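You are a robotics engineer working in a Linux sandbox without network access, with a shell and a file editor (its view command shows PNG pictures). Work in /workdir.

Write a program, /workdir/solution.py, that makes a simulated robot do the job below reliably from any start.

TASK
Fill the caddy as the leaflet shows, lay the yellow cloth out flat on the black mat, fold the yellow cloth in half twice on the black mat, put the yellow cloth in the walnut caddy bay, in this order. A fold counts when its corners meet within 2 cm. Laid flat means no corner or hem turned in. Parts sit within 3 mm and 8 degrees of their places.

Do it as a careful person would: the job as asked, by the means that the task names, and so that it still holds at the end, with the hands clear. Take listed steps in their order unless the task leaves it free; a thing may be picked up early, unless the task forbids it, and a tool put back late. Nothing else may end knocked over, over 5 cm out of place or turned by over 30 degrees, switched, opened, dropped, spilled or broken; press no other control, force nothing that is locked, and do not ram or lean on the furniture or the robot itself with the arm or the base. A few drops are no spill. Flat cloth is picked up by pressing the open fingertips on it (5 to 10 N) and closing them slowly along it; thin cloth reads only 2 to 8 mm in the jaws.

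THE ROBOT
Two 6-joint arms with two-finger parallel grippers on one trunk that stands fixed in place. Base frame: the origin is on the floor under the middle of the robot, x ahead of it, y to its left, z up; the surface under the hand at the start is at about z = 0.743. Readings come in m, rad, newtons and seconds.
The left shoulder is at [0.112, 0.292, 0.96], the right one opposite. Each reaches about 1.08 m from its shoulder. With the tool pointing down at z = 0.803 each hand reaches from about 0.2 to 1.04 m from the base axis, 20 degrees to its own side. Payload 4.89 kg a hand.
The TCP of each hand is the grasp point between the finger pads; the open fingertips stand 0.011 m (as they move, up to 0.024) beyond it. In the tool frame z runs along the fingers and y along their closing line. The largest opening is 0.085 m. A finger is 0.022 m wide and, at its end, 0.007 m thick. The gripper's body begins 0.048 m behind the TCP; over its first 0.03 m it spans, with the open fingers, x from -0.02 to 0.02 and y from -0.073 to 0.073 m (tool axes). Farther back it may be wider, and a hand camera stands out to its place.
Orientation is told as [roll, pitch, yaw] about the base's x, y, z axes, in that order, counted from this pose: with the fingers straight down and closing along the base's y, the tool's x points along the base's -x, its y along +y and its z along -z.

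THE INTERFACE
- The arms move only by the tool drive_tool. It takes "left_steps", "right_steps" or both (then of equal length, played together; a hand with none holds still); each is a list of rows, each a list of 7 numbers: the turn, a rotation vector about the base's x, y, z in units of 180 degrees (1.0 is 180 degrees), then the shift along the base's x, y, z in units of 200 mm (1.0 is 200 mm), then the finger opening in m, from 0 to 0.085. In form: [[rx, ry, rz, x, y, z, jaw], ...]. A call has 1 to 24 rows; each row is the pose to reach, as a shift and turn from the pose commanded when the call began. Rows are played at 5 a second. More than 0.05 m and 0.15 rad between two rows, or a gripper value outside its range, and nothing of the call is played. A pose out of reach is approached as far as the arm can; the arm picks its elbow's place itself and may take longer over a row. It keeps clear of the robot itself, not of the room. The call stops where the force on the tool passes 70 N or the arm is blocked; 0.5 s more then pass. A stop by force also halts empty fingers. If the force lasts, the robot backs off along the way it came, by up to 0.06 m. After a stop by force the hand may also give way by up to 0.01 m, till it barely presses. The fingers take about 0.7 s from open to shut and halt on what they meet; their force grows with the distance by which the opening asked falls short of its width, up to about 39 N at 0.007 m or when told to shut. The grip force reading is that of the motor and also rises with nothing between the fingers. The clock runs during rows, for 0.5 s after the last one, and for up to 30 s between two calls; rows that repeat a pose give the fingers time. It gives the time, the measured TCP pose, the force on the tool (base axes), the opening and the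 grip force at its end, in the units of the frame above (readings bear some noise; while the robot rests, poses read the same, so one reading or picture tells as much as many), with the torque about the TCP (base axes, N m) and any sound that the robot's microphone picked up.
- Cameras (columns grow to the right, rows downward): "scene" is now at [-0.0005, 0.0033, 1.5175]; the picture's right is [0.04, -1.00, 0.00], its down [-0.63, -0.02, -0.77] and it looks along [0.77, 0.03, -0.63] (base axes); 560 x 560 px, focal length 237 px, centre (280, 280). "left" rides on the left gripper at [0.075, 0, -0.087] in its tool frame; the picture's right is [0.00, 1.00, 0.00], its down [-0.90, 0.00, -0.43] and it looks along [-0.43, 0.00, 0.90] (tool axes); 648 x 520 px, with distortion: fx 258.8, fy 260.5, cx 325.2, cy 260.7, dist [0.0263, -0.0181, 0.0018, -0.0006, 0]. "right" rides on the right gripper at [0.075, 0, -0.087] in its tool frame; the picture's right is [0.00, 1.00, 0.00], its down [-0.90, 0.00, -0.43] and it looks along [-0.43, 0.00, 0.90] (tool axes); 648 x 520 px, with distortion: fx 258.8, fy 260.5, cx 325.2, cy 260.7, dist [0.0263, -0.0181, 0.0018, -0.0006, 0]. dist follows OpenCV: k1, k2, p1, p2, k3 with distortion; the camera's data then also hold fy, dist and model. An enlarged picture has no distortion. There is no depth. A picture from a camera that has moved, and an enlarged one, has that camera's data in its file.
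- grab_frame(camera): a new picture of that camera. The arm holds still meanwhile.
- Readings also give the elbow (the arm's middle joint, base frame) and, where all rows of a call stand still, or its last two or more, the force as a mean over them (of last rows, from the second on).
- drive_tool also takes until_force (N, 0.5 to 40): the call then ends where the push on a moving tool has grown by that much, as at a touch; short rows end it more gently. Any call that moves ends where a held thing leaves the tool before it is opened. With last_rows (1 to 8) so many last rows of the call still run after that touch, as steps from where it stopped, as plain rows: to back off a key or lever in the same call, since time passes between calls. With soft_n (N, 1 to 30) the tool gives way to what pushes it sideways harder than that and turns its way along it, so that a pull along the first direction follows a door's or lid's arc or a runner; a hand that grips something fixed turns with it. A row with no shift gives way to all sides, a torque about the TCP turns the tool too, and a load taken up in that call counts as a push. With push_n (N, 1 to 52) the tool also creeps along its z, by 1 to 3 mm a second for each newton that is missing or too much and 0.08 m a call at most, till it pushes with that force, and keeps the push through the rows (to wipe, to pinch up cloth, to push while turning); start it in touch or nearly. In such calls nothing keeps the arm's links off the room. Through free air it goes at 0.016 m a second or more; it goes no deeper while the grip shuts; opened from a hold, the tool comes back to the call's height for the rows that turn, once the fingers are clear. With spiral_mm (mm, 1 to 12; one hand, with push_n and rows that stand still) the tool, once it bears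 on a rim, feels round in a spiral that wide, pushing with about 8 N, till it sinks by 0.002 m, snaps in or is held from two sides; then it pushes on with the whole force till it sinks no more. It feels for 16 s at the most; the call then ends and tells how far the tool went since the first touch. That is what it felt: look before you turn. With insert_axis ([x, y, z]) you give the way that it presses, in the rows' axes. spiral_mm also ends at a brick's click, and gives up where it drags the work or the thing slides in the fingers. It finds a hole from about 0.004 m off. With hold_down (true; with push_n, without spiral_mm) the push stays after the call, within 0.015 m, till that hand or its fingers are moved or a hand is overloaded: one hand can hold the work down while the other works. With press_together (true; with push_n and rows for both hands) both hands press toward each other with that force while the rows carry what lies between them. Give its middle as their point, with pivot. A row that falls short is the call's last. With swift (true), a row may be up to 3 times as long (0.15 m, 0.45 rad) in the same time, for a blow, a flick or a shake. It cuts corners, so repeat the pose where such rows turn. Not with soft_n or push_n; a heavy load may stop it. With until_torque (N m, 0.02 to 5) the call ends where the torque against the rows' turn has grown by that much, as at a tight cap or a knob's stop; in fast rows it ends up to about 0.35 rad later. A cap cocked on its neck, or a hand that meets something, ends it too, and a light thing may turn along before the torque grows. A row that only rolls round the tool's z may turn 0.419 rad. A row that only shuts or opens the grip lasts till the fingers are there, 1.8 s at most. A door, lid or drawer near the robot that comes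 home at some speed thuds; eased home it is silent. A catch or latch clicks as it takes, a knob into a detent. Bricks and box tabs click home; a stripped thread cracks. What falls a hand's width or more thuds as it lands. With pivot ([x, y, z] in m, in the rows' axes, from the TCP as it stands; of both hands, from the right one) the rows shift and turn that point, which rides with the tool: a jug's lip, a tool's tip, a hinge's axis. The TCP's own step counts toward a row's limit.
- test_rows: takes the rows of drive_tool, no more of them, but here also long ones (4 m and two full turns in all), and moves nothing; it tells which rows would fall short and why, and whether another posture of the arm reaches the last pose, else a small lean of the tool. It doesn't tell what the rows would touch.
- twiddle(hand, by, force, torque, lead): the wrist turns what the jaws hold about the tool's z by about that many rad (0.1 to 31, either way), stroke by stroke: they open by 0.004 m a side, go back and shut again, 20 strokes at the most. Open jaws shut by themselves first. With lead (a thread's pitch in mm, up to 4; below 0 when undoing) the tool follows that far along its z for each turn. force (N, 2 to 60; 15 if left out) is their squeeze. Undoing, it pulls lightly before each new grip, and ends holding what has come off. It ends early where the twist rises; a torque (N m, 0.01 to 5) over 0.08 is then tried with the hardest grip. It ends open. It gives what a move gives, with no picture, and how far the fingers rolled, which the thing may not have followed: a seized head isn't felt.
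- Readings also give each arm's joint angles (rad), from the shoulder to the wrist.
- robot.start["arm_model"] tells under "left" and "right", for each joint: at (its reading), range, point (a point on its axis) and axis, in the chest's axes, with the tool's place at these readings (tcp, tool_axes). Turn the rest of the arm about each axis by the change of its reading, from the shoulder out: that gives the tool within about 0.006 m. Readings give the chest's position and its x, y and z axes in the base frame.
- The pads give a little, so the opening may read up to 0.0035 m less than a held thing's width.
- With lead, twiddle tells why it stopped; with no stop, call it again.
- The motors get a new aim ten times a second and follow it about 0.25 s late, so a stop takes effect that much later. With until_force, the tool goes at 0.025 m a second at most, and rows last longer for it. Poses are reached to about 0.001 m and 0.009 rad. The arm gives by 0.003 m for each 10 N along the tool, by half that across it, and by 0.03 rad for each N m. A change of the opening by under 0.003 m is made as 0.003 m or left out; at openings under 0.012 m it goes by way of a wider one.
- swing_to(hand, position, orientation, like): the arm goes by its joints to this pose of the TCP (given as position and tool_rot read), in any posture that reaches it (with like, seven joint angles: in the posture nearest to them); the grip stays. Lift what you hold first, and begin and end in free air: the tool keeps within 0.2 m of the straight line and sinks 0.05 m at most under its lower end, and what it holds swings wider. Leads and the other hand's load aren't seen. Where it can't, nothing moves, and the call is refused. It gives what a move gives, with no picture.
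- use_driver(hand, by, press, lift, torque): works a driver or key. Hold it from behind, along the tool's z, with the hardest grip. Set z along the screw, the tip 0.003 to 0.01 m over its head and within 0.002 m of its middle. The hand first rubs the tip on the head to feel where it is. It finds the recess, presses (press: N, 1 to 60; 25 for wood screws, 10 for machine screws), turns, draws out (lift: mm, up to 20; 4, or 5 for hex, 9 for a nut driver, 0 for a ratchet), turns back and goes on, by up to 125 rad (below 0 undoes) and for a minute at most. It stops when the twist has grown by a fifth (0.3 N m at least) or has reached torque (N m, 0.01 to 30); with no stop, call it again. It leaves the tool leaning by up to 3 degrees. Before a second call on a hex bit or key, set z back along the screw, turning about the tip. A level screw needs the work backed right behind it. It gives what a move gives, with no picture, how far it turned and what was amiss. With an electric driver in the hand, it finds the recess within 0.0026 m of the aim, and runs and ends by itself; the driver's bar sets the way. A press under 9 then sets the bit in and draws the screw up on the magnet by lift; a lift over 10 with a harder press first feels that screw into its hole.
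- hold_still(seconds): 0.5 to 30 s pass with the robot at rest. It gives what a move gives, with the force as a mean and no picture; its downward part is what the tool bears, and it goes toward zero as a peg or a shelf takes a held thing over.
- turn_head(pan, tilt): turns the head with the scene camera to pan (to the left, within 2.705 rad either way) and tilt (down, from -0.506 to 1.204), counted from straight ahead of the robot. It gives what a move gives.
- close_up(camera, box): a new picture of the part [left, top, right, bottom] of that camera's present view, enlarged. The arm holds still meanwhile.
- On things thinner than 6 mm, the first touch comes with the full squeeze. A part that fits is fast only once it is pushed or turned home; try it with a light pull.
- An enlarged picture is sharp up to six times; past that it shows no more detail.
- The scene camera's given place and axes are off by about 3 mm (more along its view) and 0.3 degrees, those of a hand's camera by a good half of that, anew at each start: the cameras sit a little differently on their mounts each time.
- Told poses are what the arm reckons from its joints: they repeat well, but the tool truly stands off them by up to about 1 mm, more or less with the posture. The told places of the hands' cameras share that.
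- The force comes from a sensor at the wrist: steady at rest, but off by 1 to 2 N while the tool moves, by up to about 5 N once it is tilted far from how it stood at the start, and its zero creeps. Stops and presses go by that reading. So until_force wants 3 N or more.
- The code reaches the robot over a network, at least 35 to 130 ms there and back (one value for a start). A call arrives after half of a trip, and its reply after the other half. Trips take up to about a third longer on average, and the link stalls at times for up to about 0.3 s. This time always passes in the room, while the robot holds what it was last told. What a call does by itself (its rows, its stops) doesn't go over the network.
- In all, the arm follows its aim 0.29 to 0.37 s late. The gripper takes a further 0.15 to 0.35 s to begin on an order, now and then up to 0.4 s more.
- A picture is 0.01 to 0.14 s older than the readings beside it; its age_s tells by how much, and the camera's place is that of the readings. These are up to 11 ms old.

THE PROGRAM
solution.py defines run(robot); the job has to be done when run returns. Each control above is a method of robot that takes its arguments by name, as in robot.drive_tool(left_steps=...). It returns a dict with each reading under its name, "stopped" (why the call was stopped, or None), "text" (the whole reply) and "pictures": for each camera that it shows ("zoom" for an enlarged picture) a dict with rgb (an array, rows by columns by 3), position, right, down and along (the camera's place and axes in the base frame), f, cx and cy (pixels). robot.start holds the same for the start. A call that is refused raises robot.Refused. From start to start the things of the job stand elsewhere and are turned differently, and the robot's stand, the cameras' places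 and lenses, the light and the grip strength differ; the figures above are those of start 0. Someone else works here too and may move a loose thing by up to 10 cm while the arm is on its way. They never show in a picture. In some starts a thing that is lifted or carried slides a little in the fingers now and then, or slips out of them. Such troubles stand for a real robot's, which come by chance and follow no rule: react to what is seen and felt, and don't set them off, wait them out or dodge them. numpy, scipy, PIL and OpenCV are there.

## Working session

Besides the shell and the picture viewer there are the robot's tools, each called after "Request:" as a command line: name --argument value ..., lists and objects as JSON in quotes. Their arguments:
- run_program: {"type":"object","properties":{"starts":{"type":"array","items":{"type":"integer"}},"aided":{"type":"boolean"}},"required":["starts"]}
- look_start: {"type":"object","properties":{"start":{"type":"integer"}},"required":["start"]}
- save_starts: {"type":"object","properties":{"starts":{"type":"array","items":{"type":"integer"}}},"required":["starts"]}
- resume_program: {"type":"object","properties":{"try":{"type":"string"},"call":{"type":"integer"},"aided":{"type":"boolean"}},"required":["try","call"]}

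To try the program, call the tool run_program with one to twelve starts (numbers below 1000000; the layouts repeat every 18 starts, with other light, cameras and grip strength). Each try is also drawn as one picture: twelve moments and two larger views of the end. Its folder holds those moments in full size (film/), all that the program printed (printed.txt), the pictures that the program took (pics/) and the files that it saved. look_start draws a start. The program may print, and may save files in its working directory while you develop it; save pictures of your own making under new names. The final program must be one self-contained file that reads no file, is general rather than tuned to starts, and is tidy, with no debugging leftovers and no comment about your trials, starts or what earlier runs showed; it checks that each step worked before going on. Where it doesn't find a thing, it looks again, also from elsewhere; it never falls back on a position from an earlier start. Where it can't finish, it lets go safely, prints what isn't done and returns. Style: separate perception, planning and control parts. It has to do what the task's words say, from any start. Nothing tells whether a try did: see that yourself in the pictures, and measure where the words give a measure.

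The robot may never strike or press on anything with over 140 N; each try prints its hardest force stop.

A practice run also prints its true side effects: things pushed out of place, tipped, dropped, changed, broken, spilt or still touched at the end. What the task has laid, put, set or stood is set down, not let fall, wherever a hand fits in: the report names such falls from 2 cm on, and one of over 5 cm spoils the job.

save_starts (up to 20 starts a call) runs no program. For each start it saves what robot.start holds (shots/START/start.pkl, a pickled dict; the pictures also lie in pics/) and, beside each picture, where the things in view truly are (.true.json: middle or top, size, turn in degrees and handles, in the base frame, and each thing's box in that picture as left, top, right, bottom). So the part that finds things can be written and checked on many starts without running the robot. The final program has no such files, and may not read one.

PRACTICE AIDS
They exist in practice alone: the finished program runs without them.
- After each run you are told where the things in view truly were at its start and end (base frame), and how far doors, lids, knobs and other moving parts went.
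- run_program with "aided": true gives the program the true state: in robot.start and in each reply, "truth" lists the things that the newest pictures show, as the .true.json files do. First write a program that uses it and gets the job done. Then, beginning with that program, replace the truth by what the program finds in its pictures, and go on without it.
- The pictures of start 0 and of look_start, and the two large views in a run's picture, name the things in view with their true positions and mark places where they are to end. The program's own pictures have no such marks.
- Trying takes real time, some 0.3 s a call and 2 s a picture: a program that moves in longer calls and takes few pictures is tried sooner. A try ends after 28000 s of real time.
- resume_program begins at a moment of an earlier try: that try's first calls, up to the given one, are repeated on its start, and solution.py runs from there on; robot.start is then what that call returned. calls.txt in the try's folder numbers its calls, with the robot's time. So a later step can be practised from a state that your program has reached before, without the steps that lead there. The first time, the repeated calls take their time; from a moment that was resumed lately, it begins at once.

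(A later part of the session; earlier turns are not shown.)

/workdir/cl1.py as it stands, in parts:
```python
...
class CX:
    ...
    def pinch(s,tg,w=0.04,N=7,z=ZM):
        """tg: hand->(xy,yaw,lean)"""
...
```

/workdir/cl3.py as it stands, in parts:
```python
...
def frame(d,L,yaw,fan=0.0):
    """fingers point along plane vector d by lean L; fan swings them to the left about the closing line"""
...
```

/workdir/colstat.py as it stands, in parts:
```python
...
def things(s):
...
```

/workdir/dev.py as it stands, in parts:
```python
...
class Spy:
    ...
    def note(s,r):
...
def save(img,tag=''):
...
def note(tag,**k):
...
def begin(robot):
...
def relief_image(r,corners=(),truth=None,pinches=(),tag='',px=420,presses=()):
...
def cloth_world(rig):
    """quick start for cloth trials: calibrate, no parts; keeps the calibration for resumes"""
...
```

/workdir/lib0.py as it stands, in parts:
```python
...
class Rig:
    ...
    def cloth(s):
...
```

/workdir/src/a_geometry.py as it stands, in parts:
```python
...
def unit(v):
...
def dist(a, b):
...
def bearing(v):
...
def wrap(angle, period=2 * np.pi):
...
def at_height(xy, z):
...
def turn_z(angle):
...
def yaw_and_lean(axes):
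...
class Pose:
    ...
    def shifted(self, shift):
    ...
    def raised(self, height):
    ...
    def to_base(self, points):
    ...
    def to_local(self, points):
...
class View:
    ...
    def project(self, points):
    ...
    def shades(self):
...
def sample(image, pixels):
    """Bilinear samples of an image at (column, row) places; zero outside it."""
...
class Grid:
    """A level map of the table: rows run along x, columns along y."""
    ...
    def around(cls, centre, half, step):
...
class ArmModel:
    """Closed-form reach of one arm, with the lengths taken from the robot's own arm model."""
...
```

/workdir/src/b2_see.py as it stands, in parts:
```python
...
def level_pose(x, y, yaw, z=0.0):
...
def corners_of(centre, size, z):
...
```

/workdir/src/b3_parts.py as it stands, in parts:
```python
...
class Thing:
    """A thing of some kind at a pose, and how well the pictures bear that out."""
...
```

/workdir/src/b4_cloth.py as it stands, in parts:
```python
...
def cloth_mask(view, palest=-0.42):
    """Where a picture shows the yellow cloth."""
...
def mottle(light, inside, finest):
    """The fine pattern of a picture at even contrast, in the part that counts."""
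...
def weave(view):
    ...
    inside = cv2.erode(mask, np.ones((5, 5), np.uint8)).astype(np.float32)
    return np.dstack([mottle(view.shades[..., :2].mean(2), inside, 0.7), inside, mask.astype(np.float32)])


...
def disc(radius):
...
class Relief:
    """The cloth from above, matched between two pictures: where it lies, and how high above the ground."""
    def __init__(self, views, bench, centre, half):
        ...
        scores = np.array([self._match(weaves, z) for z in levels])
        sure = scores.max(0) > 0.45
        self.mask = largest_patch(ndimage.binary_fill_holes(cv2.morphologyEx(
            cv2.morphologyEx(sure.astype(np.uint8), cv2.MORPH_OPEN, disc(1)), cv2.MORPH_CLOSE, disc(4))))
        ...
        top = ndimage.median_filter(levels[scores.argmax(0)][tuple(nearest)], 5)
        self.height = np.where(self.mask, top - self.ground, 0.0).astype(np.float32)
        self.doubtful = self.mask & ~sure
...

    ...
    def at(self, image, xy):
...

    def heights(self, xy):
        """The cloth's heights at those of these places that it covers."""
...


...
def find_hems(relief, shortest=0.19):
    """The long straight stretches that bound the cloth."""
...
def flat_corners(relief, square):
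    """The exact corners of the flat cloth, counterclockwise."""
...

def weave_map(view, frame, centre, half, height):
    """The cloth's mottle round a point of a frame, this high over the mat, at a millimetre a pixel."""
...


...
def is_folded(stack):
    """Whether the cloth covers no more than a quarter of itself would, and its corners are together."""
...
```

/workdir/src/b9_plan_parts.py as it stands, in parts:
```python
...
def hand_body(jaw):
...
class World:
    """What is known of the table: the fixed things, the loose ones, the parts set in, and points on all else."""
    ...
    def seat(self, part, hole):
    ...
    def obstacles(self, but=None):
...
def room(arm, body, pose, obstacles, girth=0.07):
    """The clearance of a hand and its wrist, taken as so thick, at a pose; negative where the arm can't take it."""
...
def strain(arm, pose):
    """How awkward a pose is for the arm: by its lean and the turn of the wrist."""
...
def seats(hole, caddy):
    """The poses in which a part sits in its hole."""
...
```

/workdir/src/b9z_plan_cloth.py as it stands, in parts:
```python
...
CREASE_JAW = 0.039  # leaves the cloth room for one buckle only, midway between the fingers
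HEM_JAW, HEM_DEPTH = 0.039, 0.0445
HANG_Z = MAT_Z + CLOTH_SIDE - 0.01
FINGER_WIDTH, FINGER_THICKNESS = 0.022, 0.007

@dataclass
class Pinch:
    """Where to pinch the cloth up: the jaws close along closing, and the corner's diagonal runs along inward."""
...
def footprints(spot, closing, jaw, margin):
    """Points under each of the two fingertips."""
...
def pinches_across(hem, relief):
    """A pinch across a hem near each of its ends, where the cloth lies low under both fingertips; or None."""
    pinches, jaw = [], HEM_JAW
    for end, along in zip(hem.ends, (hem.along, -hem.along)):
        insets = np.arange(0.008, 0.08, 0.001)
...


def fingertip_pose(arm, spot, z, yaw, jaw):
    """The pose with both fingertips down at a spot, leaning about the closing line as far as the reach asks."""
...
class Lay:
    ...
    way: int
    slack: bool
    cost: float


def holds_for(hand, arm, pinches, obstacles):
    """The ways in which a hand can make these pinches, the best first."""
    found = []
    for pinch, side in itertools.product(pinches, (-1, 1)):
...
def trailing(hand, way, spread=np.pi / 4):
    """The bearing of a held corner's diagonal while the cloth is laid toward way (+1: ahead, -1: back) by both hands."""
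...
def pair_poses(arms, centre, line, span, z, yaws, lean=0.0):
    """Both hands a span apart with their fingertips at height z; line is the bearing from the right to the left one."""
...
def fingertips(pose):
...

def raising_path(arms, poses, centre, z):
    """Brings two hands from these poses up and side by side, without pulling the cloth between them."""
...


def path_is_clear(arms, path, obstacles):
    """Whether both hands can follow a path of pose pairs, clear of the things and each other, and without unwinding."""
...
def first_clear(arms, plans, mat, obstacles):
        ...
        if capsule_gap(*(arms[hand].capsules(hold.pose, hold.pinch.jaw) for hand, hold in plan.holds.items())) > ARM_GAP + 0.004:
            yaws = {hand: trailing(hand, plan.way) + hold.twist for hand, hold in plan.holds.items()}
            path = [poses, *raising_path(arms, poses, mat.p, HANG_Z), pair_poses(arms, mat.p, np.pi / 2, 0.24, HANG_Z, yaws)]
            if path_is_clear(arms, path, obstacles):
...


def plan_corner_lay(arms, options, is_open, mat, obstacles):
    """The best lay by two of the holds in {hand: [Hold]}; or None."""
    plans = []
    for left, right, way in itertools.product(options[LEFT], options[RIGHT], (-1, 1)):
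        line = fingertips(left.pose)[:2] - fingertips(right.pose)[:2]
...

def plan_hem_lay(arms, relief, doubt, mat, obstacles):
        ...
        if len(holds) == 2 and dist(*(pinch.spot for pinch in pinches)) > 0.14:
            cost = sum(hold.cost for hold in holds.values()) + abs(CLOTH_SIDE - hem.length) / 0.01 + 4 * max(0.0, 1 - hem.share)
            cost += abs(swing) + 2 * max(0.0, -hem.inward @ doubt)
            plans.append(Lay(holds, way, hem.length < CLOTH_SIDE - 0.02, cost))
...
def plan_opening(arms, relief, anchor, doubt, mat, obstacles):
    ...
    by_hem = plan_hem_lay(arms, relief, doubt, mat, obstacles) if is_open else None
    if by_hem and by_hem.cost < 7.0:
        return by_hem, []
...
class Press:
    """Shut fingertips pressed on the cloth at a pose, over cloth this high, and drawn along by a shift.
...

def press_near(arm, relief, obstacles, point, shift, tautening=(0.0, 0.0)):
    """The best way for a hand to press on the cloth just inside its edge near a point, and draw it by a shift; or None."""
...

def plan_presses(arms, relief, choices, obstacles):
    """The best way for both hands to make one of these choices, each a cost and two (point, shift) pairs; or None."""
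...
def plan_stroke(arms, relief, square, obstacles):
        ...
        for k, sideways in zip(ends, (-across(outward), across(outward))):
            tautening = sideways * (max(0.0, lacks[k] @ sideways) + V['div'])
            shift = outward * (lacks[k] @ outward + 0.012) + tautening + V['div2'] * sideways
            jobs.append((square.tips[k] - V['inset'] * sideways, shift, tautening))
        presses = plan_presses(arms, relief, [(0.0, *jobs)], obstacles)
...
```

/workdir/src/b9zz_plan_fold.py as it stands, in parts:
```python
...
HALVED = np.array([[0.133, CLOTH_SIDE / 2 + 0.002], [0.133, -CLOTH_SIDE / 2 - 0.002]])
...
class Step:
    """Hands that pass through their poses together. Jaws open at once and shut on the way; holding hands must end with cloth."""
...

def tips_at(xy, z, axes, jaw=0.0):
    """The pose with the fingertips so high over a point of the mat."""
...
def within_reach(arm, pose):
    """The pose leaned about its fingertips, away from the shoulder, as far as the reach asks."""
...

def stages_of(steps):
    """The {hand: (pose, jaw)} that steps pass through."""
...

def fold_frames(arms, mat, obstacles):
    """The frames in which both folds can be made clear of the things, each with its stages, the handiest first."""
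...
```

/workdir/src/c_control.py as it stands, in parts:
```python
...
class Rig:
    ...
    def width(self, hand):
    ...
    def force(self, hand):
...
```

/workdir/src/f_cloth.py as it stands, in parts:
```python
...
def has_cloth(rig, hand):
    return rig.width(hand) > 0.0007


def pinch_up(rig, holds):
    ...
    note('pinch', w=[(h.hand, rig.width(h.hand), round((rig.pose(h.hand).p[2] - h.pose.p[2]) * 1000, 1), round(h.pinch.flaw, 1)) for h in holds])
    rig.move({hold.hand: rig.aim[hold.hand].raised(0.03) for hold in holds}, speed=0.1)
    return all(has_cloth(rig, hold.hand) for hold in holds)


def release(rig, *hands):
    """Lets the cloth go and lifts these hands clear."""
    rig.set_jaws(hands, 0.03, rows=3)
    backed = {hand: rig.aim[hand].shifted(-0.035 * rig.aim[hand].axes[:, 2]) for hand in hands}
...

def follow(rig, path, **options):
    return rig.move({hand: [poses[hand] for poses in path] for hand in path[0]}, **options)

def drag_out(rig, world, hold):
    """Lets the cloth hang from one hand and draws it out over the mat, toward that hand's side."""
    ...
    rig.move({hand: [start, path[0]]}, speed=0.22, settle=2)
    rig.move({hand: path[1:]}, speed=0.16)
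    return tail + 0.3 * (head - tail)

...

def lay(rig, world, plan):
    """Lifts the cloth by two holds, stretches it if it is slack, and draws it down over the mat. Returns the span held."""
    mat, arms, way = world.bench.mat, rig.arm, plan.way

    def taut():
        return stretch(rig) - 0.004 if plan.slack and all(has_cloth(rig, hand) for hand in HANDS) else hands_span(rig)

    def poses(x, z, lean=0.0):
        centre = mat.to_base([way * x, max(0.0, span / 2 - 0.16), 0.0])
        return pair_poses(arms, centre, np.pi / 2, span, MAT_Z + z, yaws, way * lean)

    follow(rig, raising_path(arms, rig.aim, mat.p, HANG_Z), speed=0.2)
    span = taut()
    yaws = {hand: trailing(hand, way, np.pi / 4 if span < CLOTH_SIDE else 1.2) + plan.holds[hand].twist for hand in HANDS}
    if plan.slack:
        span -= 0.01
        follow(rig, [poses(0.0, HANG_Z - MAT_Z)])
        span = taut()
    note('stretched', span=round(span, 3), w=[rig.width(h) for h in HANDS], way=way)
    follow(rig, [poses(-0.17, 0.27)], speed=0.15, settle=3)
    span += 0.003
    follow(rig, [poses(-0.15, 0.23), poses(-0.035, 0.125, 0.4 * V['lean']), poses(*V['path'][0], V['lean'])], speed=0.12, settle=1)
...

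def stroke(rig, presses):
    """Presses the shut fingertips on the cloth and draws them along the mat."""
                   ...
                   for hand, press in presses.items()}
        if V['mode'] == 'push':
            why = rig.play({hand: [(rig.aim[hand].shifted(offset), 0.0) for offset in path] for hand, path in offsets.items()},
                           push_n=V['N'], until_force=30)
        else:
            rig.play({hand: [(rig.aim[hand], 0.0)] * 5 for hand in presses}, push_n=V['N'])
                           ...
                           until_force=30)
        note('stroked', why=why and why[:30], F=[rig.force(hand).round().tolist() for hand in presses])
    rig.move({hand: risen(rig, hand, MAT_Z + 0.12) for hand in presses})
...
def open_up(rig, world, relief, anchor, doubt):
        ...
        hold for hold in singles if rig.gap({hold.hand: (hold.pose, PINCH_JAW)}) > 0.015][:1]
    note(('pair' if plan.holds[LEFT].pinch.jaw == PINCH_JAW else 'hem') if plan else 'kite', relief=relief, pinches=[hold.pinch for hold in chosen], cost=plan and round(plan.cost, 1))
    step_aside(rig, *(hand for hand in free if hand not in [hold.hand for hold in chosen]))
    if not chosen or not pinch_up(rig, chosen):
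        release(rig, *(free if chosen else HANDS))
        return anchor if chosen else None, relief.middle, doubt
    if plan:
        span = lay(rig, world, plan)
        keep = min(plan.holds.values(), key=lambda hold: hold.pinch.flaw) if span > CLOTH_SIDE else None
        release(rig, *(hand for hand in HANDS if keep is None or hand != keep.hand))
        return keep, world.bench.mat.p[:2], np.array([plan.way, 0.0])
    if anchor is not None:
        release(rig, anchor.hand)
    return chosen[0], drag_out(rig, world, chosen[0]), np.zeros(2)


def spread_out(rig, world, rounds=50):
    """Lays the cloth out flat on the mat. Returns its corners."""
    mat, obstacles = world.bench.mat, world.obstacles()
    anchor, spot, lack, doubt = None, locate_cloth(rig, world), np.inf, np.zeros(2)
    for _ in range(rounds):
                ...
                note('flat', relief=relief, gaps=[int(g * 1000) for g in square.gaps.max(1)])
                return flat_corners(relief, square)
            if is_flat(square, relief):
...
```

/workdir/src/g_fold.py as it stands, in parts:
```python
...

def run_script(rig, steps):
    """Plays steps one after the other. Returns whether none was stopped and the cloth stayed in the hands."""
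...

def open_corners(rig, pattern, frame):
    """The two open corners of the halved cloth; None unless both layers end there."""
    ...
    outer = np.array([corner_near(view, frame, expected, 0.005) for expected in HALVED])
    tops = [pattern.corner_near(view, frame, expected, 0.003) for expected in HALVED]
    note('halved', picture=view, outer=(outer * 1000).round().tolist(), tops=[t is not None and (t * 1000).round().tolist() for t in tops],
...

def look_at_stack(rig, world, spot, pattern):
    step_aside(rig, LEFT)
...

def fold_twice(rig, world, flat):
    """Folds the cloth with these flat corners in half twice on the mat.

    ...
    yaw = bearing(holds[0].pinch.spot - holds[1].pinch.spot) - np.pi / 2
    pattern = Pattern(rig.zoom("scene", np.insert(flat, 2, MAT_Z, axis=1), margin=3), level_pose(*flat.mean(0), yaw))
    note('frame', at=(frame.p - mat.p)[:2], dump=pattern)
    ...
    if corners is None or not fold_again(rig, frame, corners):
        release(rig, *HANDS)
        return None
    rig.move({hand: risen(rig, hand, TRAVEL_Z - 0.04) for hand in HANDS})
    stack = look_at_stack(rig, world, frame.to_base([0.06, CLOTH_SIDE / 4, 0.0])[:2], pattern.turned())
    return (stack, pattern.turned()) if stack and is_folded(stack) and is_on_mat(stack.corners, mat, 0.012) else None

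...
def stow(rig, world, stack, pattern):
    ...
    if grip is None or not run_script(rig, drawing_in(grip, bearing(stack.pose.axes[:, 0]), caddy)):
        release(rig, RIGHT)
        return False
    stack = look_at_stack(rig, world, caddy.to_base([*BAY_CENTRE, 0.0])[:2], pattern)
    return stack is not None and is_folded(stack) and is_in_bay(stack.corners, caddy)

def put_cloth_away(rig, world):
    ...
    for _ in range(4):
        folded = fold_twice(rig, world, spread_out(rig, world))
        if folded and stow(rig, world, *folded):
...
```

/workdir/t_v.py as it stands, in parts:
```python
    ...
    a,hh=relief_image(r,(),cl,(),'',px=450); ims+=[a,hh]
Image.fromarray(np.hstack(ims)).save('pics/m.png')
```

```bash
cd /workdir; python3 - <<'E'
import re
def sub(s,a,b):
    assert a in s, a[:50]
    return s.replace(a,b)
# ---- planning
p='src/b9zz_plan_fold.py'; s=open(p).read()
a=s.index("@dataclass\nclass Step:"); b=s.index("def tips_at(")
step=s[a:b]; s=s[:a]+s[b:]
a=s.index("def stages_of("); b=s.index("def fold_frames(")
stages=s[a:b]; s=s[:a]+s[b:]
s+='''

def plan_smoothing(arm, stack, obstacles):
    """A press that draws the stack's topmost layer out to the open corner; or None."""
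    top = stack.outer - 0.012 if stack.top is None else stack.top
    spot = stack.pose.to_base([*np.minimum(top, stack.outer) - 0.02, 0.0])[:2]
    shift = stack.pose.axes[:2, :2] @ np.clip(stack.outer - (0.002, 0.004) - top, -0.01, 0.035)
    return press_at(arm, obstacles, at_height(spot, stack.ground + 0.004), 0.02, shift)
'''
open(p,'w').write(s)
p='src/b9z_plan_cloth.py'; s=open(p).read()
s=sub(s,"HEM_JAW, HEM_DEPTH = 0.039, 0.0445\n","HEM_DEPTH = 0.0445\nLAY_LEAN = 0.5\n")
s=sub(s,"    pinches, jaw = [], HEM_JAW\n","    pinches, jaw = [], CREASE_JAW\n")
s=sub(s,"def raising_path(",step+stages+'''def laying(arms, mat, span, yaws, way, lean):
    """Draws the cloth that hangs from both hands down over the mat, so that it ends in one pleat along the edge held."""
    def ways(width, *stages):
        path = [pair_poses(arms, mat.to_base([way * x, max(0.0, span / 2 - 0.16), 0.0]), np.pi / 2, width, MAT_Z + z, yaws,
                           way * lean * share) for x, z, share in stages]
        return {hand: [poses[hand] for poses in path] for hand in HANDS}

    return [Step(ways(span, (-0.17, 0.27, 0.0)), speed=0.15, settle=3, holding=HANDS),
            Step(ways(span + 0.003, (-0.15, 0.23, 0.0), (-0.035, 0.125, 0.4), (0.078, 0.055, 1.0)), speed=0.12, settle=1, holding=HANDS),
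            Step(ways(span + 0.003, (0.074, 0.028, 1.0), (0.06, 0.011, 1.0)), speed=0.06, settle=1)]


def plan_laying(arms, start, plan, span, mat, obstacles):
    """The steps that lay the cloth from these poses, with the hands turned to suit it as far as they have room; or None."""
    suited = {hand: trailing(hand, plan.way, np.pi / 4 if span < CLOTH_SIDE else 1.2) + plan.holds[hand].twist for hand in HANDS}
    present = {hand: yaw_and_lean(start[hand].axes)[0] for hand in HANDS}
    for yaws, lean in itertools.product((suited, present), (LAY_LEAN, 0.0)):
        steps = laying(arms, mat, span, yaws, plan.way, lean)
        if path_is_clear(arms, [start] + [{hand: stage[hand][0] for hand in HANDS} for stage in stages_of(steps)], obstacles):
            return steps
    return None


def lean_lost(arms, mat, way):
    """How much of their lean the hands lose for want of reach, as they end a lay toward this way."""
    yaws = {hand: -OUTWARD[hand] * np.pi / 2 for hand in HANDS}
    ends = laying(arms, mat, 0.26, yaws, way, LAY_LEAN)[-1].ways
    return max(dist(yaw_and_lean(ends[hand][-1].axes)[1], (way * LAY_LEAN, 0.0)) for hand in HANDS)


def raising_path(''')
s=sub(s,'''    plans = []
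    for hem, way in itertools.product(find_hems(relief), (-1, 1)):''','''    plans, lost = [], {way: lean_lost(arms, mat, way) for way in (-1, 1)}
    for hem, way in itertools.product(find_hems(relief), lost):''')
s=sub(s,"abs(CLOTH_SIDE - hem.length) / 0.01 + 4 * max(0.0, 1 - hem.share)","abs(CLOTH_SIDE - hem.length) / 0.007 + 4 * max(0.0, 1 - hem.share)")
s=sub(s,"cost += abs(swing) + 2 * max(0.0, -hem.inward @ doubt)","cost += 0.6 * abs(swing) + 2 * max(0.0, -hem.inward @ doubt) + 2 * lost[way]")
s=sub(s,"by_hem.cost < 7.0","by_hem.cost < 8.0")
a=s.index("def press_near("); b=s.index("def plan_presses(")
s=s[:a]+'''def press_at(arm, obstacles, point, top, shift, tautening=(0.0, 0.0)):
    """The best way for a hand to press at a point under cloth this high, and to draw it by a shift; or None."""
    presses, shift = [], at_height(shift, 0.0)
    for yaw in bearing(shift) + np.arange(4) * np.pi / 2:
        ends = [fingertip_pose(arm, (point + share * shift)[:2], point[2], yaw, 0.0) for share in (0, 1)]
        if all(ends):
            share = int(strain(arm, ends[1]) > strain(arm, ends[0]))
            pose = ends[share].shifted(-share * shift)
            if all(room(arm, hand_body(0.0), pose.shifted(shift * k), obstacles) > 0.004 for k in (0, 1)):
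                facing = abs(np.cos(yaw - bearing(shift))) + 0.3 * np.sin(yaw) * np.sign(arm.base[1])
                presses.append(Press(pose, top, shift, at_height(tautening, 0.0), 3 * strain(arm, pose) + 0.3 * facing))
    return min(presses, key=lambda press: press.cost, default=None)


def press_near(arm, relief, obstacles, point, shift, tautening=(0.0, 0.0)):
    """The best way for a hand to press on the cloth just inside its edge near a point, and draw it by a shift; or None."""
    spots, way = Grid.around(point, 0.045, 0.002).points(0.0)[..., :2].reshape(-1, 2), unit(shift)
    under = footprints(spots, way, 0.0, 0.001)
    bites = relief.at(relief.mask, spots[:, None] + np.outer(np.arange(0.001, 0.06, 0.002), way)).sum(1) * 0.002
    tops = relief.at(cv2.dilate(relief.height, disc(2)), under).max((1, 2))
    costs = np.abs(bites - 0.013) / 0.008 + np.linalg.norm(spots - point, axis=1) / 0.02 + tops / 0.012
    costs[relief.at(relief.mask, under).min((1, 2)) < 0.5] = np.inf
    best = np.argmin(costs)
    foot = at_height(spots[best], relief.at(relief.ground, spots[best]))
    press = press_at(arm, obstacles, foot, tops[best], shift, tautening) if np.isfinite(costs[best]) else None
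    return press and replace(press, cost=press.cost + costs[best])


'''+s[b:]
s=s.replace("V['div2']","0.003").replace("V['div']","0.004").replace("V['inset']","0.024")
open(p,'w').write(s)

# ---- control of the spreading
p='src/g_fold.py'; s=open(p).read()
a=s.index("def run_script("); b=s.index("def open_corners(")
script=s[a:b]; s=s[:a]+s[b:]
s=sub(s,"tops = [pattern.corner_near(view, frame, expected, 0.003) for expected in HALVED]","tops = [pattern.corner_near([view], frame, expected, lambda xy: MAT_Z + 0.003) for expected in HALVED]")
s=s.replace("release(rig, *HANDS)","release(rig, world, *HANDS)").replace("release(rig, RIGHT)","release(rig, world, RIGHT)")
a=s.index("def look_at_stack("); b=s.index("def fold_twice(")
s=s[:a]+'''def neaten(rig, world, spot, pattern):
    """Measures the folded cloth, and strokes its topmost layer out to the corner where that falls short.

    Returns the stack; None where it isn't folded well.
    """
    step_aside(rig, LEFT)
    for strokes_left in (3, 2, 1, 0):
        relief = scan(rig, world, RIGHT, spot, half=0.15, distance=0.36)
        stack = measure_stack(relief, pattern) if relief.share > 0.1 else None
        note('folded', relief=relief, stack=stack and ((stack.size * 1000).round(), round(stack.fill, 2), round(float(stack.spread), 3)))
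        if stack is None or not stack.is_a_quarter:
            return None
        press = plan_smoothing(rig.arm[RIGHT], stack, world.obstacles()) if stack.spread > 0.015 and strokes_left else None
        if press is None:
            return stack if stack.spread < 0.019 else None
        stroke(rig, {RIGHT: press}, force=5)


'''+s[b:]
s=sub(s,"stack = look_at_stack(rig, world, frame.to_base(","stack = neaten(rig, world, frame.to_base(")
s=sub(s,"if stack and is_folded(stack) and is_on_mat","if stack and is_on_mat")
s=sub(s,"stack = look_at_stack(rig, world, caddy","stack = neaten(rig, world, caddy")
s=sub(s,"stack is not None and is_folded(stack) and is_in_bay","stack is not None and is_in_bay")
open(p,'w').write(s)

p='src/f_cloth.py'; s=open(p).read()
s=sub(s,'''    return rig.width(hand) > 0.0007

''','''    return rig.jaw[hand] == 0 and rig.width(hand) > 0.0007


'''+script.rstrip()+'\n\n')
s=sub(s,'''    rig.move({hold.hand: rig.aim[hold.hand].raised(0.03) for hold in holds}, speed=0.1)
''','''    rig.move({hold.hand: [rig.aim[hold.hand].raised(rise) for rise in (0.0025, 0.003, 0.0035, 0.03)] for hold in holds}, speed=0.1)
''')
a=s.index("def release("); b=s.index("    rig.set_jaws(hands, 0.03")
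s=s[:a]+'''def release(rig, world, *hands):
    """Lets the cloth go and draws these hands clear; cloth that hangs high is first lowered onto the mat."""
    high = {hand: rig.aim[hand] for hand in hands if has_cloth(rig, hand) and fingertips(rig.aim[hand])[2] > MAT_Z + 0.085}
    if high:
        shift = at_height(world.bench.mat.p, MAT_Z + 0.05) - np.mean([fingertips(pose) for pose in high.values()], axis=0)
        rig.move({hand: [within_reach(rig.arm[hand], pose.shifted(shift * (1, 1, drop))) for drop in (0, 1)]
                  for hand, pose in high.items()}, speed=0.12)
'''+s[b:]
a=s.index("def follow("); b=s.index("def drag_out(")
s=s[:a]+'''def carry(rig, path, speed):
    """Leads both hands through a path of pose pairs. Returns whether they got there with the cloth."""
    return run_script(rig, [Step({hand: [poses[hand] for poses in path] for hand in HANDS}, speed=speed, holding=HANDS)])


'''+s[b:]
s=sub(s,'''    rig.move({hand: path[1:]}, speed=0.16)
''','''    note('hanging', F=rig.force(hand).round().tolist(), w=rig.width(hand))
    if has_cloth(rig, hand):
        rig.move({hand: path[1:]}, speed=0.16)
''')
a=s.index("def lay("); b=s.index("def stroke(")
s=s[:a]+'''def lay(rig, world, plan):
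    """Lifts the cloth by two holds, stretches it if it is slack, and draws it down over the mat.

    Returns the span held; None where the cloth was not laid.
    """
    mat, arms = world.bench.mat, rig.arm
    if not carry(rig, raising_path(arms, rig.aim, mat.p, HANG_Z), speed=0.2):
        return None
    span = hands_span(rig)
    if plan.slack:
        span = stretch(rig) - 0.014
        turned = pair_poses(arms, mat.p, np.pi / 2, span, HANG_Z, plan.yaws(span))
        if path_is_clear(arms, [rig.aim, turned], world.obstacles()) and not carry(rig, [turned], speed=0.22):
            return None
        span = stretch(rig) - 0.004
    steps = plan_laying(arms, rig.aim, plan, span, mat, world.obstacles())
    note('stretched', span=round(span, 3), w=[rig.width(h) for h in HANDS], way=plan.way, steps=bool(steps))
    return span if steps and all(has_cloth(rig, hand) for hand in HANDS) and run_script(rig, steps) else None


'''+s[b:]
s=sub(s,"def stroke(rig, presses):","def stroke(rig, presses, force=7):")
a=s.index("        if V['mode']"); b=s.index("        note('stroked'")
s=s[:a]+'''        why = rig.play({hand: [(rig.aim[hand].shifted(offset), 0.0) for offset in path] for hand, path in offsets.items()},
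                       push_n=force, until_force=30)
'''+s[b:]
a=s.index("    if not chosen or not pinch_up"); b=s.index("def spread_out(")
s=s[:a]+'''    if not chosen or not pinch_up(rig, chosen):
        release(rig, world, *(free if chosen else HANDS))
        return anchor if chosen else None, relief.middle, doubt
    if plan:
        span = lay(rig, world, plan)
        chosen = sorted((hold for hold in plan.holds.values() if has_cloth(rig, hold.hand)), key=lambda hold: hold.pinch.flaw)
        if span or len(chosen) != 1:
            keep = chosen[0] if chosen and span and span > CLOTH_SIDE else None
            release(rig, world, *(hand for hand in HANDS if keep is None or hand != keep.hand))
            return keep, world.bench.mat.p[:2], np.array([plan.way, 0.0])
    elif anchor is not None:
        release(rig, world, anchor.hand)
    spot = drag_out(rig, world, chosen[0])
    return chosen[0] if has_cloth(rig, chosen[0].hand) else None, spot, np.zeros(2)


'''+s[b:]
open(p,'w').write(s)
p='src/b9z_plan_cloth.py'; s=open(p).read()
s=sub(s,'''    slack: bool
    cost: float
''','''    slack: bool
    cost: float

    def yaws(self, span):
        """The hands' yaws with which the corners held trail as they would lie."""
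        return {hand: trailing(hand, self.way, np.pi / 4 if span < CLOTH_SIDE else 1.2) + hold.twist for hand, hold in self.holds.items()}
''')
s=sub(s,"    suited = {hand: trailing(hand, plan.way, np.pi / 4 if span < CLOTH_SIDE else 1.2) + plan.holds[hand].twist for hand in HANDS}\n","")
s=sub(s,"itertools.product((suited, present)","itertools.product((plan.yaws(span), present)")
s=sub(s,'''            yaws = {hand: trailing(hand, plan.way) + hold.twist for hand, hold in plan.holds.items()}
''','')
s=sub(s,"0.24, HANG_Z, yaws)]","0.24, HANG_Z, plan.yaws(0.24))]")
open(p,'w').write(s)

# ---- perception
p='src/b4_cloth.py'; s=open(p).read()
s=sub(s,'''        self.height = np.where(''','''        self.top = ndimage.gaussian_filter(top, 2)
        self.height = np.where(''')
a=s.index("def weave_map(")
s=s[:a]+'''def weave_map(views, frame, centre, half, surface):
    """The cloth's mottle round a point of a frame, at a millimetre a pixel; surface gives the cloth's z at any places."""
    points = frame.to_base(Grid.around(centre, half, 0.001).points(0.0))
    points[..., 2] = surface(points[..., :2])
    maps = []
    for view in views:
        pixels = view.project(points)
        inside = cv2.erode(np.float32(sample(np.float32(cloth_mask(view, palest=-0.25)), pixels) > 0.9), np.ones((3, 3)))
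        maps.append(mottle(sample(view.shades[..., :2].mean(2), pixels), inside, 0.7))
    total = np.sum(maps, axis=0)
    return np.float32(total / np.sqrt(np.sum(total ** 2) / (np.count_nonzero(total) + 1) + 1e-6))


@dataclass
class Pattern:
    """A picture of the flat cloth and the cloth's frame in it: by their mottle its corners are known again."""
    view: View
    frame: Pose

    def turned(self):
        return Pattern(self.view, self.frame @ level_pose(0.0, 0.0, np.pi))

    def corner_near(self, views, frame, expected, surface):
        """The corner of the topmost layer near a point of a frame, with whose axes it runs; or None.

        A square at the corner is matched together with a strip along either edge, since a wrinkle may cross the other.
        """
        signs = np.sign(expected)
        seen = weave_map(views, frame, expected - 0.045 * signs, 0.08, surface)
        patches = [weave_map([self.view], self.frame @ level_pose(*signs * CLOTH_SIDE / 2, skew), -0.045 * signs, 0.04,
                             lambda xy: MAT_Z + 0.001) for skew in np.linspace(-0.25, 0.25, 17)]
        depths = np.abs(Grid.around(-0.045 * signs, 0.04, 0.001).points(0.0)[..., :2])
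        square, *strips = (np.all(depths < size, axis=2) for size in ((0.035, 0.035), (0.029, 0.075), (0.075, 0.029)))
        weights = [np.float32(square / square.sum() + strip / strip.sum()) / 2 for strip in strips]
        scores = np.max([cv2.matchTemplate(seen, patch * weight, cv2.TM_CCORR) for patch in patches for weight in weights], axis=0)
        note('match', score=round(float(scores.max()), 2))
        return expected + np.argwhere(scores == scores.max())[0] * 0.001 - 0.04 if scores.max() > 0.29 else None


@dataclass
class Stack:
    """The box round the folded cloth, the share of it that is covered and the ground's z under it.

    outer is the open corner of all layers together and top that of the topmost, if it is known, in the box's frame.
    """
    pose: Pose
    size: np.ndarray
    fill: float
    ground: float
    outer: np.ndarray
    top: np.ndarray

    @property
    def corners(self):
        return self.pose.to_base(corners_of((0, 0), self.size, 0.0))[:, :2]

    @property
    def is_a_quarter(self):
        return bool(np.all(np.abs(self.size - CLOTH_SIDE / 2) < 0.016)) and self.fill > 0.9

    @property
    def spread(self):
        return np.inf if self.top is None else dist(self.top, self.outer)


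def measure_stack(relief, pattern):
    """The stack whose open corners lie ahead on the left; pattern is that of its topmost layer."""
    yaw = wrap(np.radians(cv2.minAreaRect(np.float32(relief.outline))[2]), np.pi / 2)
    local = relief.outline @ turn_z(yaw)[:2, :2]
    low, high = np.percentile(local, (3, 97), axis=0)
    pose, size = level_pose(*turn_z(yaw)[:2, :2] @ (low + high) / 2, yaw), high - low
    near_corner = pose.to_base([*size / 2 - 0.02, 0.0])
    ground = float(relief.at(relief.ground, near_corner))
    outer = np.mean([corner_near(view, pose, size / 2, ground + 0.004 - MAT_Z) for view in relief.views], axis=0)
    top = pattern.corner_near(relief.views, pose, size / 2, lambda xy: relief.at(relief.top, xy))
    note('stack', top=top is not None and (top * 1000).round().tolist(), outer=(outer * 1000).round(),
         true=[(pose.to_local(c)[:2] * 1000).round().tolist() for c in SPY[0].things.get('yellow cloth', {}).get('own_corners', [])])
    return Stack(pose, size, relief.share * CLOTH_SIDE ** 2 / np.prod(size), ground, outer, top)
'''
open(p,'w').write(s)
E
cat > t_top2.py <<'E'
from dev import *
import dev,sys
class S: truth=None; things={}; n=0
SPY[0]=S; dev.note=lambda tag,**k: print(tag,k)
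run=sys.argv[1]
pat=pickle.load(open(glob.glob(run+'/d*_frame.pkl')[-1],'rb')).turned()
st=pickle.load(open('shots/0/start.pkl','rb')); arms={h:ArmModel(st['arm_model'][h],np.array(st['chest position'])) for h in HANDS}
for f in sorted(glob.glob(run+'/n*_folded.pkl')):
    views,c,h,b,cl=pickle.load(open(f,'rb')); r=Relief(views,b,c,h); S.things={'yellow cloth':cl}
    t=time.time(); k=measure_stack(r,pat); w=World(b)
    for hole in HOLES: w.seat(Thing(hole.kind,seats(hole,b.caddy)[0]),hole)
    p=plan_smoothing(arms[RIGHT],k,w.obstacles()); print(k.spread,time.time()-t,p and (fingertips(p.pose),p.shift,yaw_and_lean(p.pose.axes)))
    measure_stack(r,pat.turned())
for x in (.512,.662,.712,.762,.812): print(x,[round(lean_lost(arms,level_pose(x,0.015,0),way),2) for way in (-1,1)])
E
python3 t_top2.py runs/065_start5
```

```text
match {'score': 0.62}
stack {'top': [76.0, 62.0], 'outer': array([76., 74.]), 'true': [[72.0, 66.0], [78.0, 68.0], [74.0, 66.0], [68.0, 75.0]]}
0.012492497664734524 0.8156709671020508 (array([0.6576, 0.1024, 0.747 ]), array([-0.0014,  0.0085,  0.    ]), (0.16925604262126615, array([0., 0.])))
match {'score': 0.28}
stack {'top': False, 'outer': array([76., 74.]), 'true': [[72.0, 66.0], [78.0, 68.0], [74.0, 66.0], [68.0, 75.0]]}
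match {'score': 0.4}
stack {'top': [62.0, 51.0], 'outer': array([74., 75.]), 'true': [[57.0, 55.0], [75.0, 69.0], [72.0, 68.0], [65.0, 75.0]]}
0.027356543352654205 0.8174974918365479 (array([ 0.6442, -0.3264,  0.75  ]), array([0.0104, 0.0204, 0.    ]), (-0.4732688265625902, array([0., 0.])))
match {'score': 0.26}
stack {'top': False, 'outer': array([74., 75.]), 'true': [[57.0, 55.0], [75.0, 69.0], [72.0, 68.0], [65.0, 75.0]]}
0.512 [0.0, 0.0]
0.662 [0.0, 0.0]
0.712 [0.0, 0.0]
0.762 [0.0, 0.0]
0.812 [0.0, 0.0]
```

```bash
cd /workdir; cat > t_dark.py <<'E'
from dev import *
import dev,sys
src=open('src/b4_cloth.py').read()
rows=[]
for a,b in ((0.7,0.45),(0.7,0.33),(1.0,0.45)):
    exec(src.replace("inside, 0.7), inside, mask","inside, %s), inside, mask"%a).replace("scores.max(0) > 0.45","scores.max(0) > %s"%b),dev.__dict__)
    row=[]
    for f in sys.argv[1:]:
        views,c,h,bb,cl=pickle.load(open(f,'rb')); r=dev.Relief(views,bb,c,h)
        row.append(relief_image(r,(),cl,(),'',px=300)[1]); print(a,b,round(r.share,3),round(r.doubtful.sum()/r.mask.sum(),2),end=' | ')
    print(); rows.append(np.hstack(row))
Image.fromarray(np.vstack(rows)).save('pics/m.png')
E
ls runs/065_start17/n*.pkl | tr '\n' ' ' | sed 's,runs/065_start17/,,g'; python3 t_dark.py runs/065_start17/n00{0,4,8}* runs/065_start17/n015* runs/066_start0/n001*
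```

```text
n000_kite.pkl n001_kite.pkl n002_kite.pkl n003_pair.pkl n004_pair.pkl n005_stroke.pkl n006_stroke.pkl n007_hem.pkl n008_stroke.pkl n009_hem.pkl n010_stroke.pkl n011_hem.pkl n012_stroke.pkl n013_stroke.pkl n014_hem.pkl n015_stroke.pkl n016_stroke.pkl n017_hem.pkl n018_stroke.pkl n019_stroke.pkl 0.7 0.45 0.156 0.07 | 0.7 0.45 0.645 0.15 | 0.7 0.45 0.811 0.15 | 0.7 0.45 0.77 0.19 | 0.7 0.45 0.821 0.0 | 
0.7 0.33 0.176 0.05 | 0.7 0.33 0.67 0.02 | 0.7 0.33 0.828 0.01 | 0.7 0.33 0.803 0.04 | 0.7 0.33 0.824 0.0 | 
1.0 0.45 0.174 0.07 | 1.0 0.45 0.67 0.02 | 1.0 0.45 0.824 0.02 | 1.0 0.45 0.798 0.05 | 1.0 0.45 0.824 0.0 | 
```

View /workdir/pics/m.png

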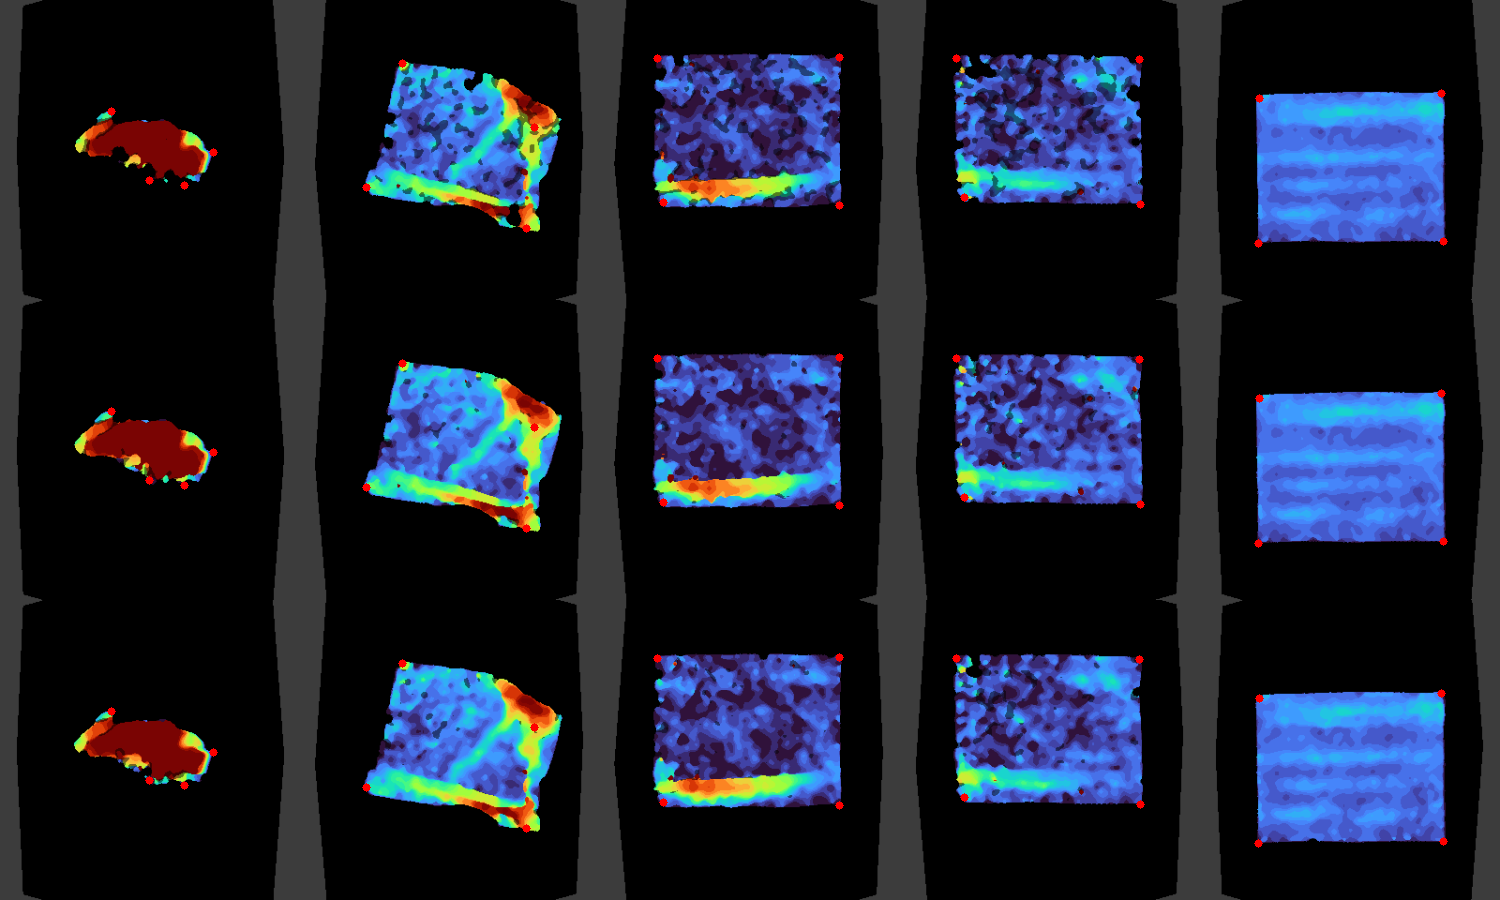

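```bash
cd /workdir; python3 - <<'E'
def sub(s,a,b):
    assert a in s, a[:50]
    return s.replace(a,b)
p='src/b9z_plan_cloth.py'; s=open(p).read()
a=s.index("def lean_lost("); b=s.index("def raising_path(")
s=s[:a]+s[b:]
s=sub(s,'''    plans, lost = [], {way: lean_lost(arms, mat, way) for way in (-1, 1)}
    for hem, way in itertools.product(find_hems(relief), lost):''','''    plans = []
    for hem, way in itertools.product(find_hems(relief), (-1, 1)):''')
s=sub(s," + 2 * lost[way]","")
open(p,'w').write(s)
p='src/b4_cloth.py'; s=open(p).read()
s=sub(s,"inside, 0.7), inside, mask","inside, 0.85), inside, mask")
s=sub(s,"        sure = scores.max(0) > 0.45\n","        best = scores.max(0)\n        sure = best > max(0.3, 0.55 * np.median(best[best > 0.3]) if best.max() > 0.3 else 0.0)\n")
s=sub(s,'''    def heights(self, xy):''','''    def surface(self, xy):
        return self.at(self.top, xy)

    def heights(self, xy):''')
s=sub(s,'''        maps.append(mottle(sample(view.shades[..., :2].mean(2), pixels), inside, 0.7))
''','''        light = cv2.GaussianBlur(view.shades[..., :2].mean(2), (0, 0), 0.35 * dist(pixels[0, 0], pixels[0, 1]))
        maps.append(mottle(sample(light, pixels), inside, 0.7))
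''')
s=sub(s,'''    """A picture of the flat cloth and the cloth's frame in it: by their mottle its corners are known again."""
    view: View''','''    """The relief of the flat cloth and the cloth's frame in it: by their mottle its corners are known again."""
    relief: Relief''')
s=sub(s,"Pattern(self.view, self.frame @","Pattern(self.relief, self.frame @")
s=sub(s,'''weave_map([self.view], self.frame @ level_pose(*signs * CLOTH_SIDE / 2, skew), -0.045 * signs, 0.04,
                             lambda xy: MAT_Z + 0.001)''','''weave_map(self.relief.views, self.frame @ level_pose(*signs * CLOTH_SIDE / 2, skew), -0.045 * signs, 0.04,
                             self.relief.surface)''')
s=sub(s,"lambda xy: relief.at(relief.top, xy)","relief.surface")
s=sub(s,"scores.max() > 0.29","scores.max() > 0.33")
open(p,'w').write(s)
p='src/f_cloth.py'; s=open(p).read()
s=sub(s,"return flat_corners(relief, square)","return relief, flat_corners(relief, square)")
s=sub(s,"Lays the cloth out flat on the mat. Returns its corners.","Lays the cloth out flat on the mat. Returns its relief and its corners.")
s=sub(s,"note(('pair' if","note(('pair' if")
open(p,'w').write(s)
p='src/g_fold.py'; s=open(p).read()
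s=sub(s,"def fold_twice(rig, world, flat):\n    \"\"\"Folds the cloth with these flat corners in half twice on the mat.","def fold_twice(rig, world, relief, flat):\n    \"\"\"Folds the flat cloth with this relief and these corners in half twice on the mat.")
s=sub(s,'''Pattern(rig.zoom("scene", np.insert(flat, 2, MAT_Z, axis=1), margin=3), level_pose''','''Pattern(relief, level_pose''')
s=sub(s,"fold_twice(rig, world, spread_out(rig, world))","fold_twice(rig, world, *spread_out(rig, world))")
open(p,'w').write(s)
E
sed -i "s/^pat=.*/pat=pickle.load(open(glob.glob(run+'\/d*_frame.pkl')[-1],'rb'))\nif not hasattr(pat,'relief'): fv,c,h,b,cl=pickle.load(open(sorted(glob.glob(run+'\/n*_flat.pkl'))[-1],'rb')); pat.relief=Relief(fv,b,c,h)\npat=pat.turned()/; /lean_lost/d" t_top2.py; python3 t_top2.py runs/065_start5 | cut -c1-100
cat > solution.py <<'E'
import sys; sys.path.insert(0,'/workdir')
from dev import *
def run(robot):
    g=begin(robot); w=cloth_world(g)
    try:
        st=fold_twice(g,w,*spread_out(g,w,20))
        print('stowed' if st and stow(g,w,*st) else 'folded' if st else 'flat')
    except Unfinished as e: print(e)
E
```

```text
match {'score': 0.78}
stack {'top': [74.0, 62.0], 'outer': array([76., 75.]), 'true': [[72.0, 66.0], [78.0, 68.0], [74.0, 
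0.01274639806307388 0.7486116886138916 (array([0.6558, 0.1024, 0.747 ]), array([0.0003, 0.0085, 0.  
match {'score': 0.27}
stack {'top': False, 'outer': array([76., 75.]), 'true': [[72.0, 66.0], [78.0, 68.0], [74.0, 66.0], 
match {'score': 0.37}
stack {'top': [59.0, 52.0], 'outer': array([74., 76.]), 'true': [[56.0, 56.0], [74.0, 70.0], [71.0, 
0.028087707360393323 1.3948664665222168 (array([ 0.6413, -0.3255,  0.75  ]), array([0.0133, 0.0195, 
match {'score': 0.26}
stack {'top': False, 'outer': array([74., 76.]), 'true': [[56.0, 56.0], [74.0, 70.0], [71.0, 69.0], 
```

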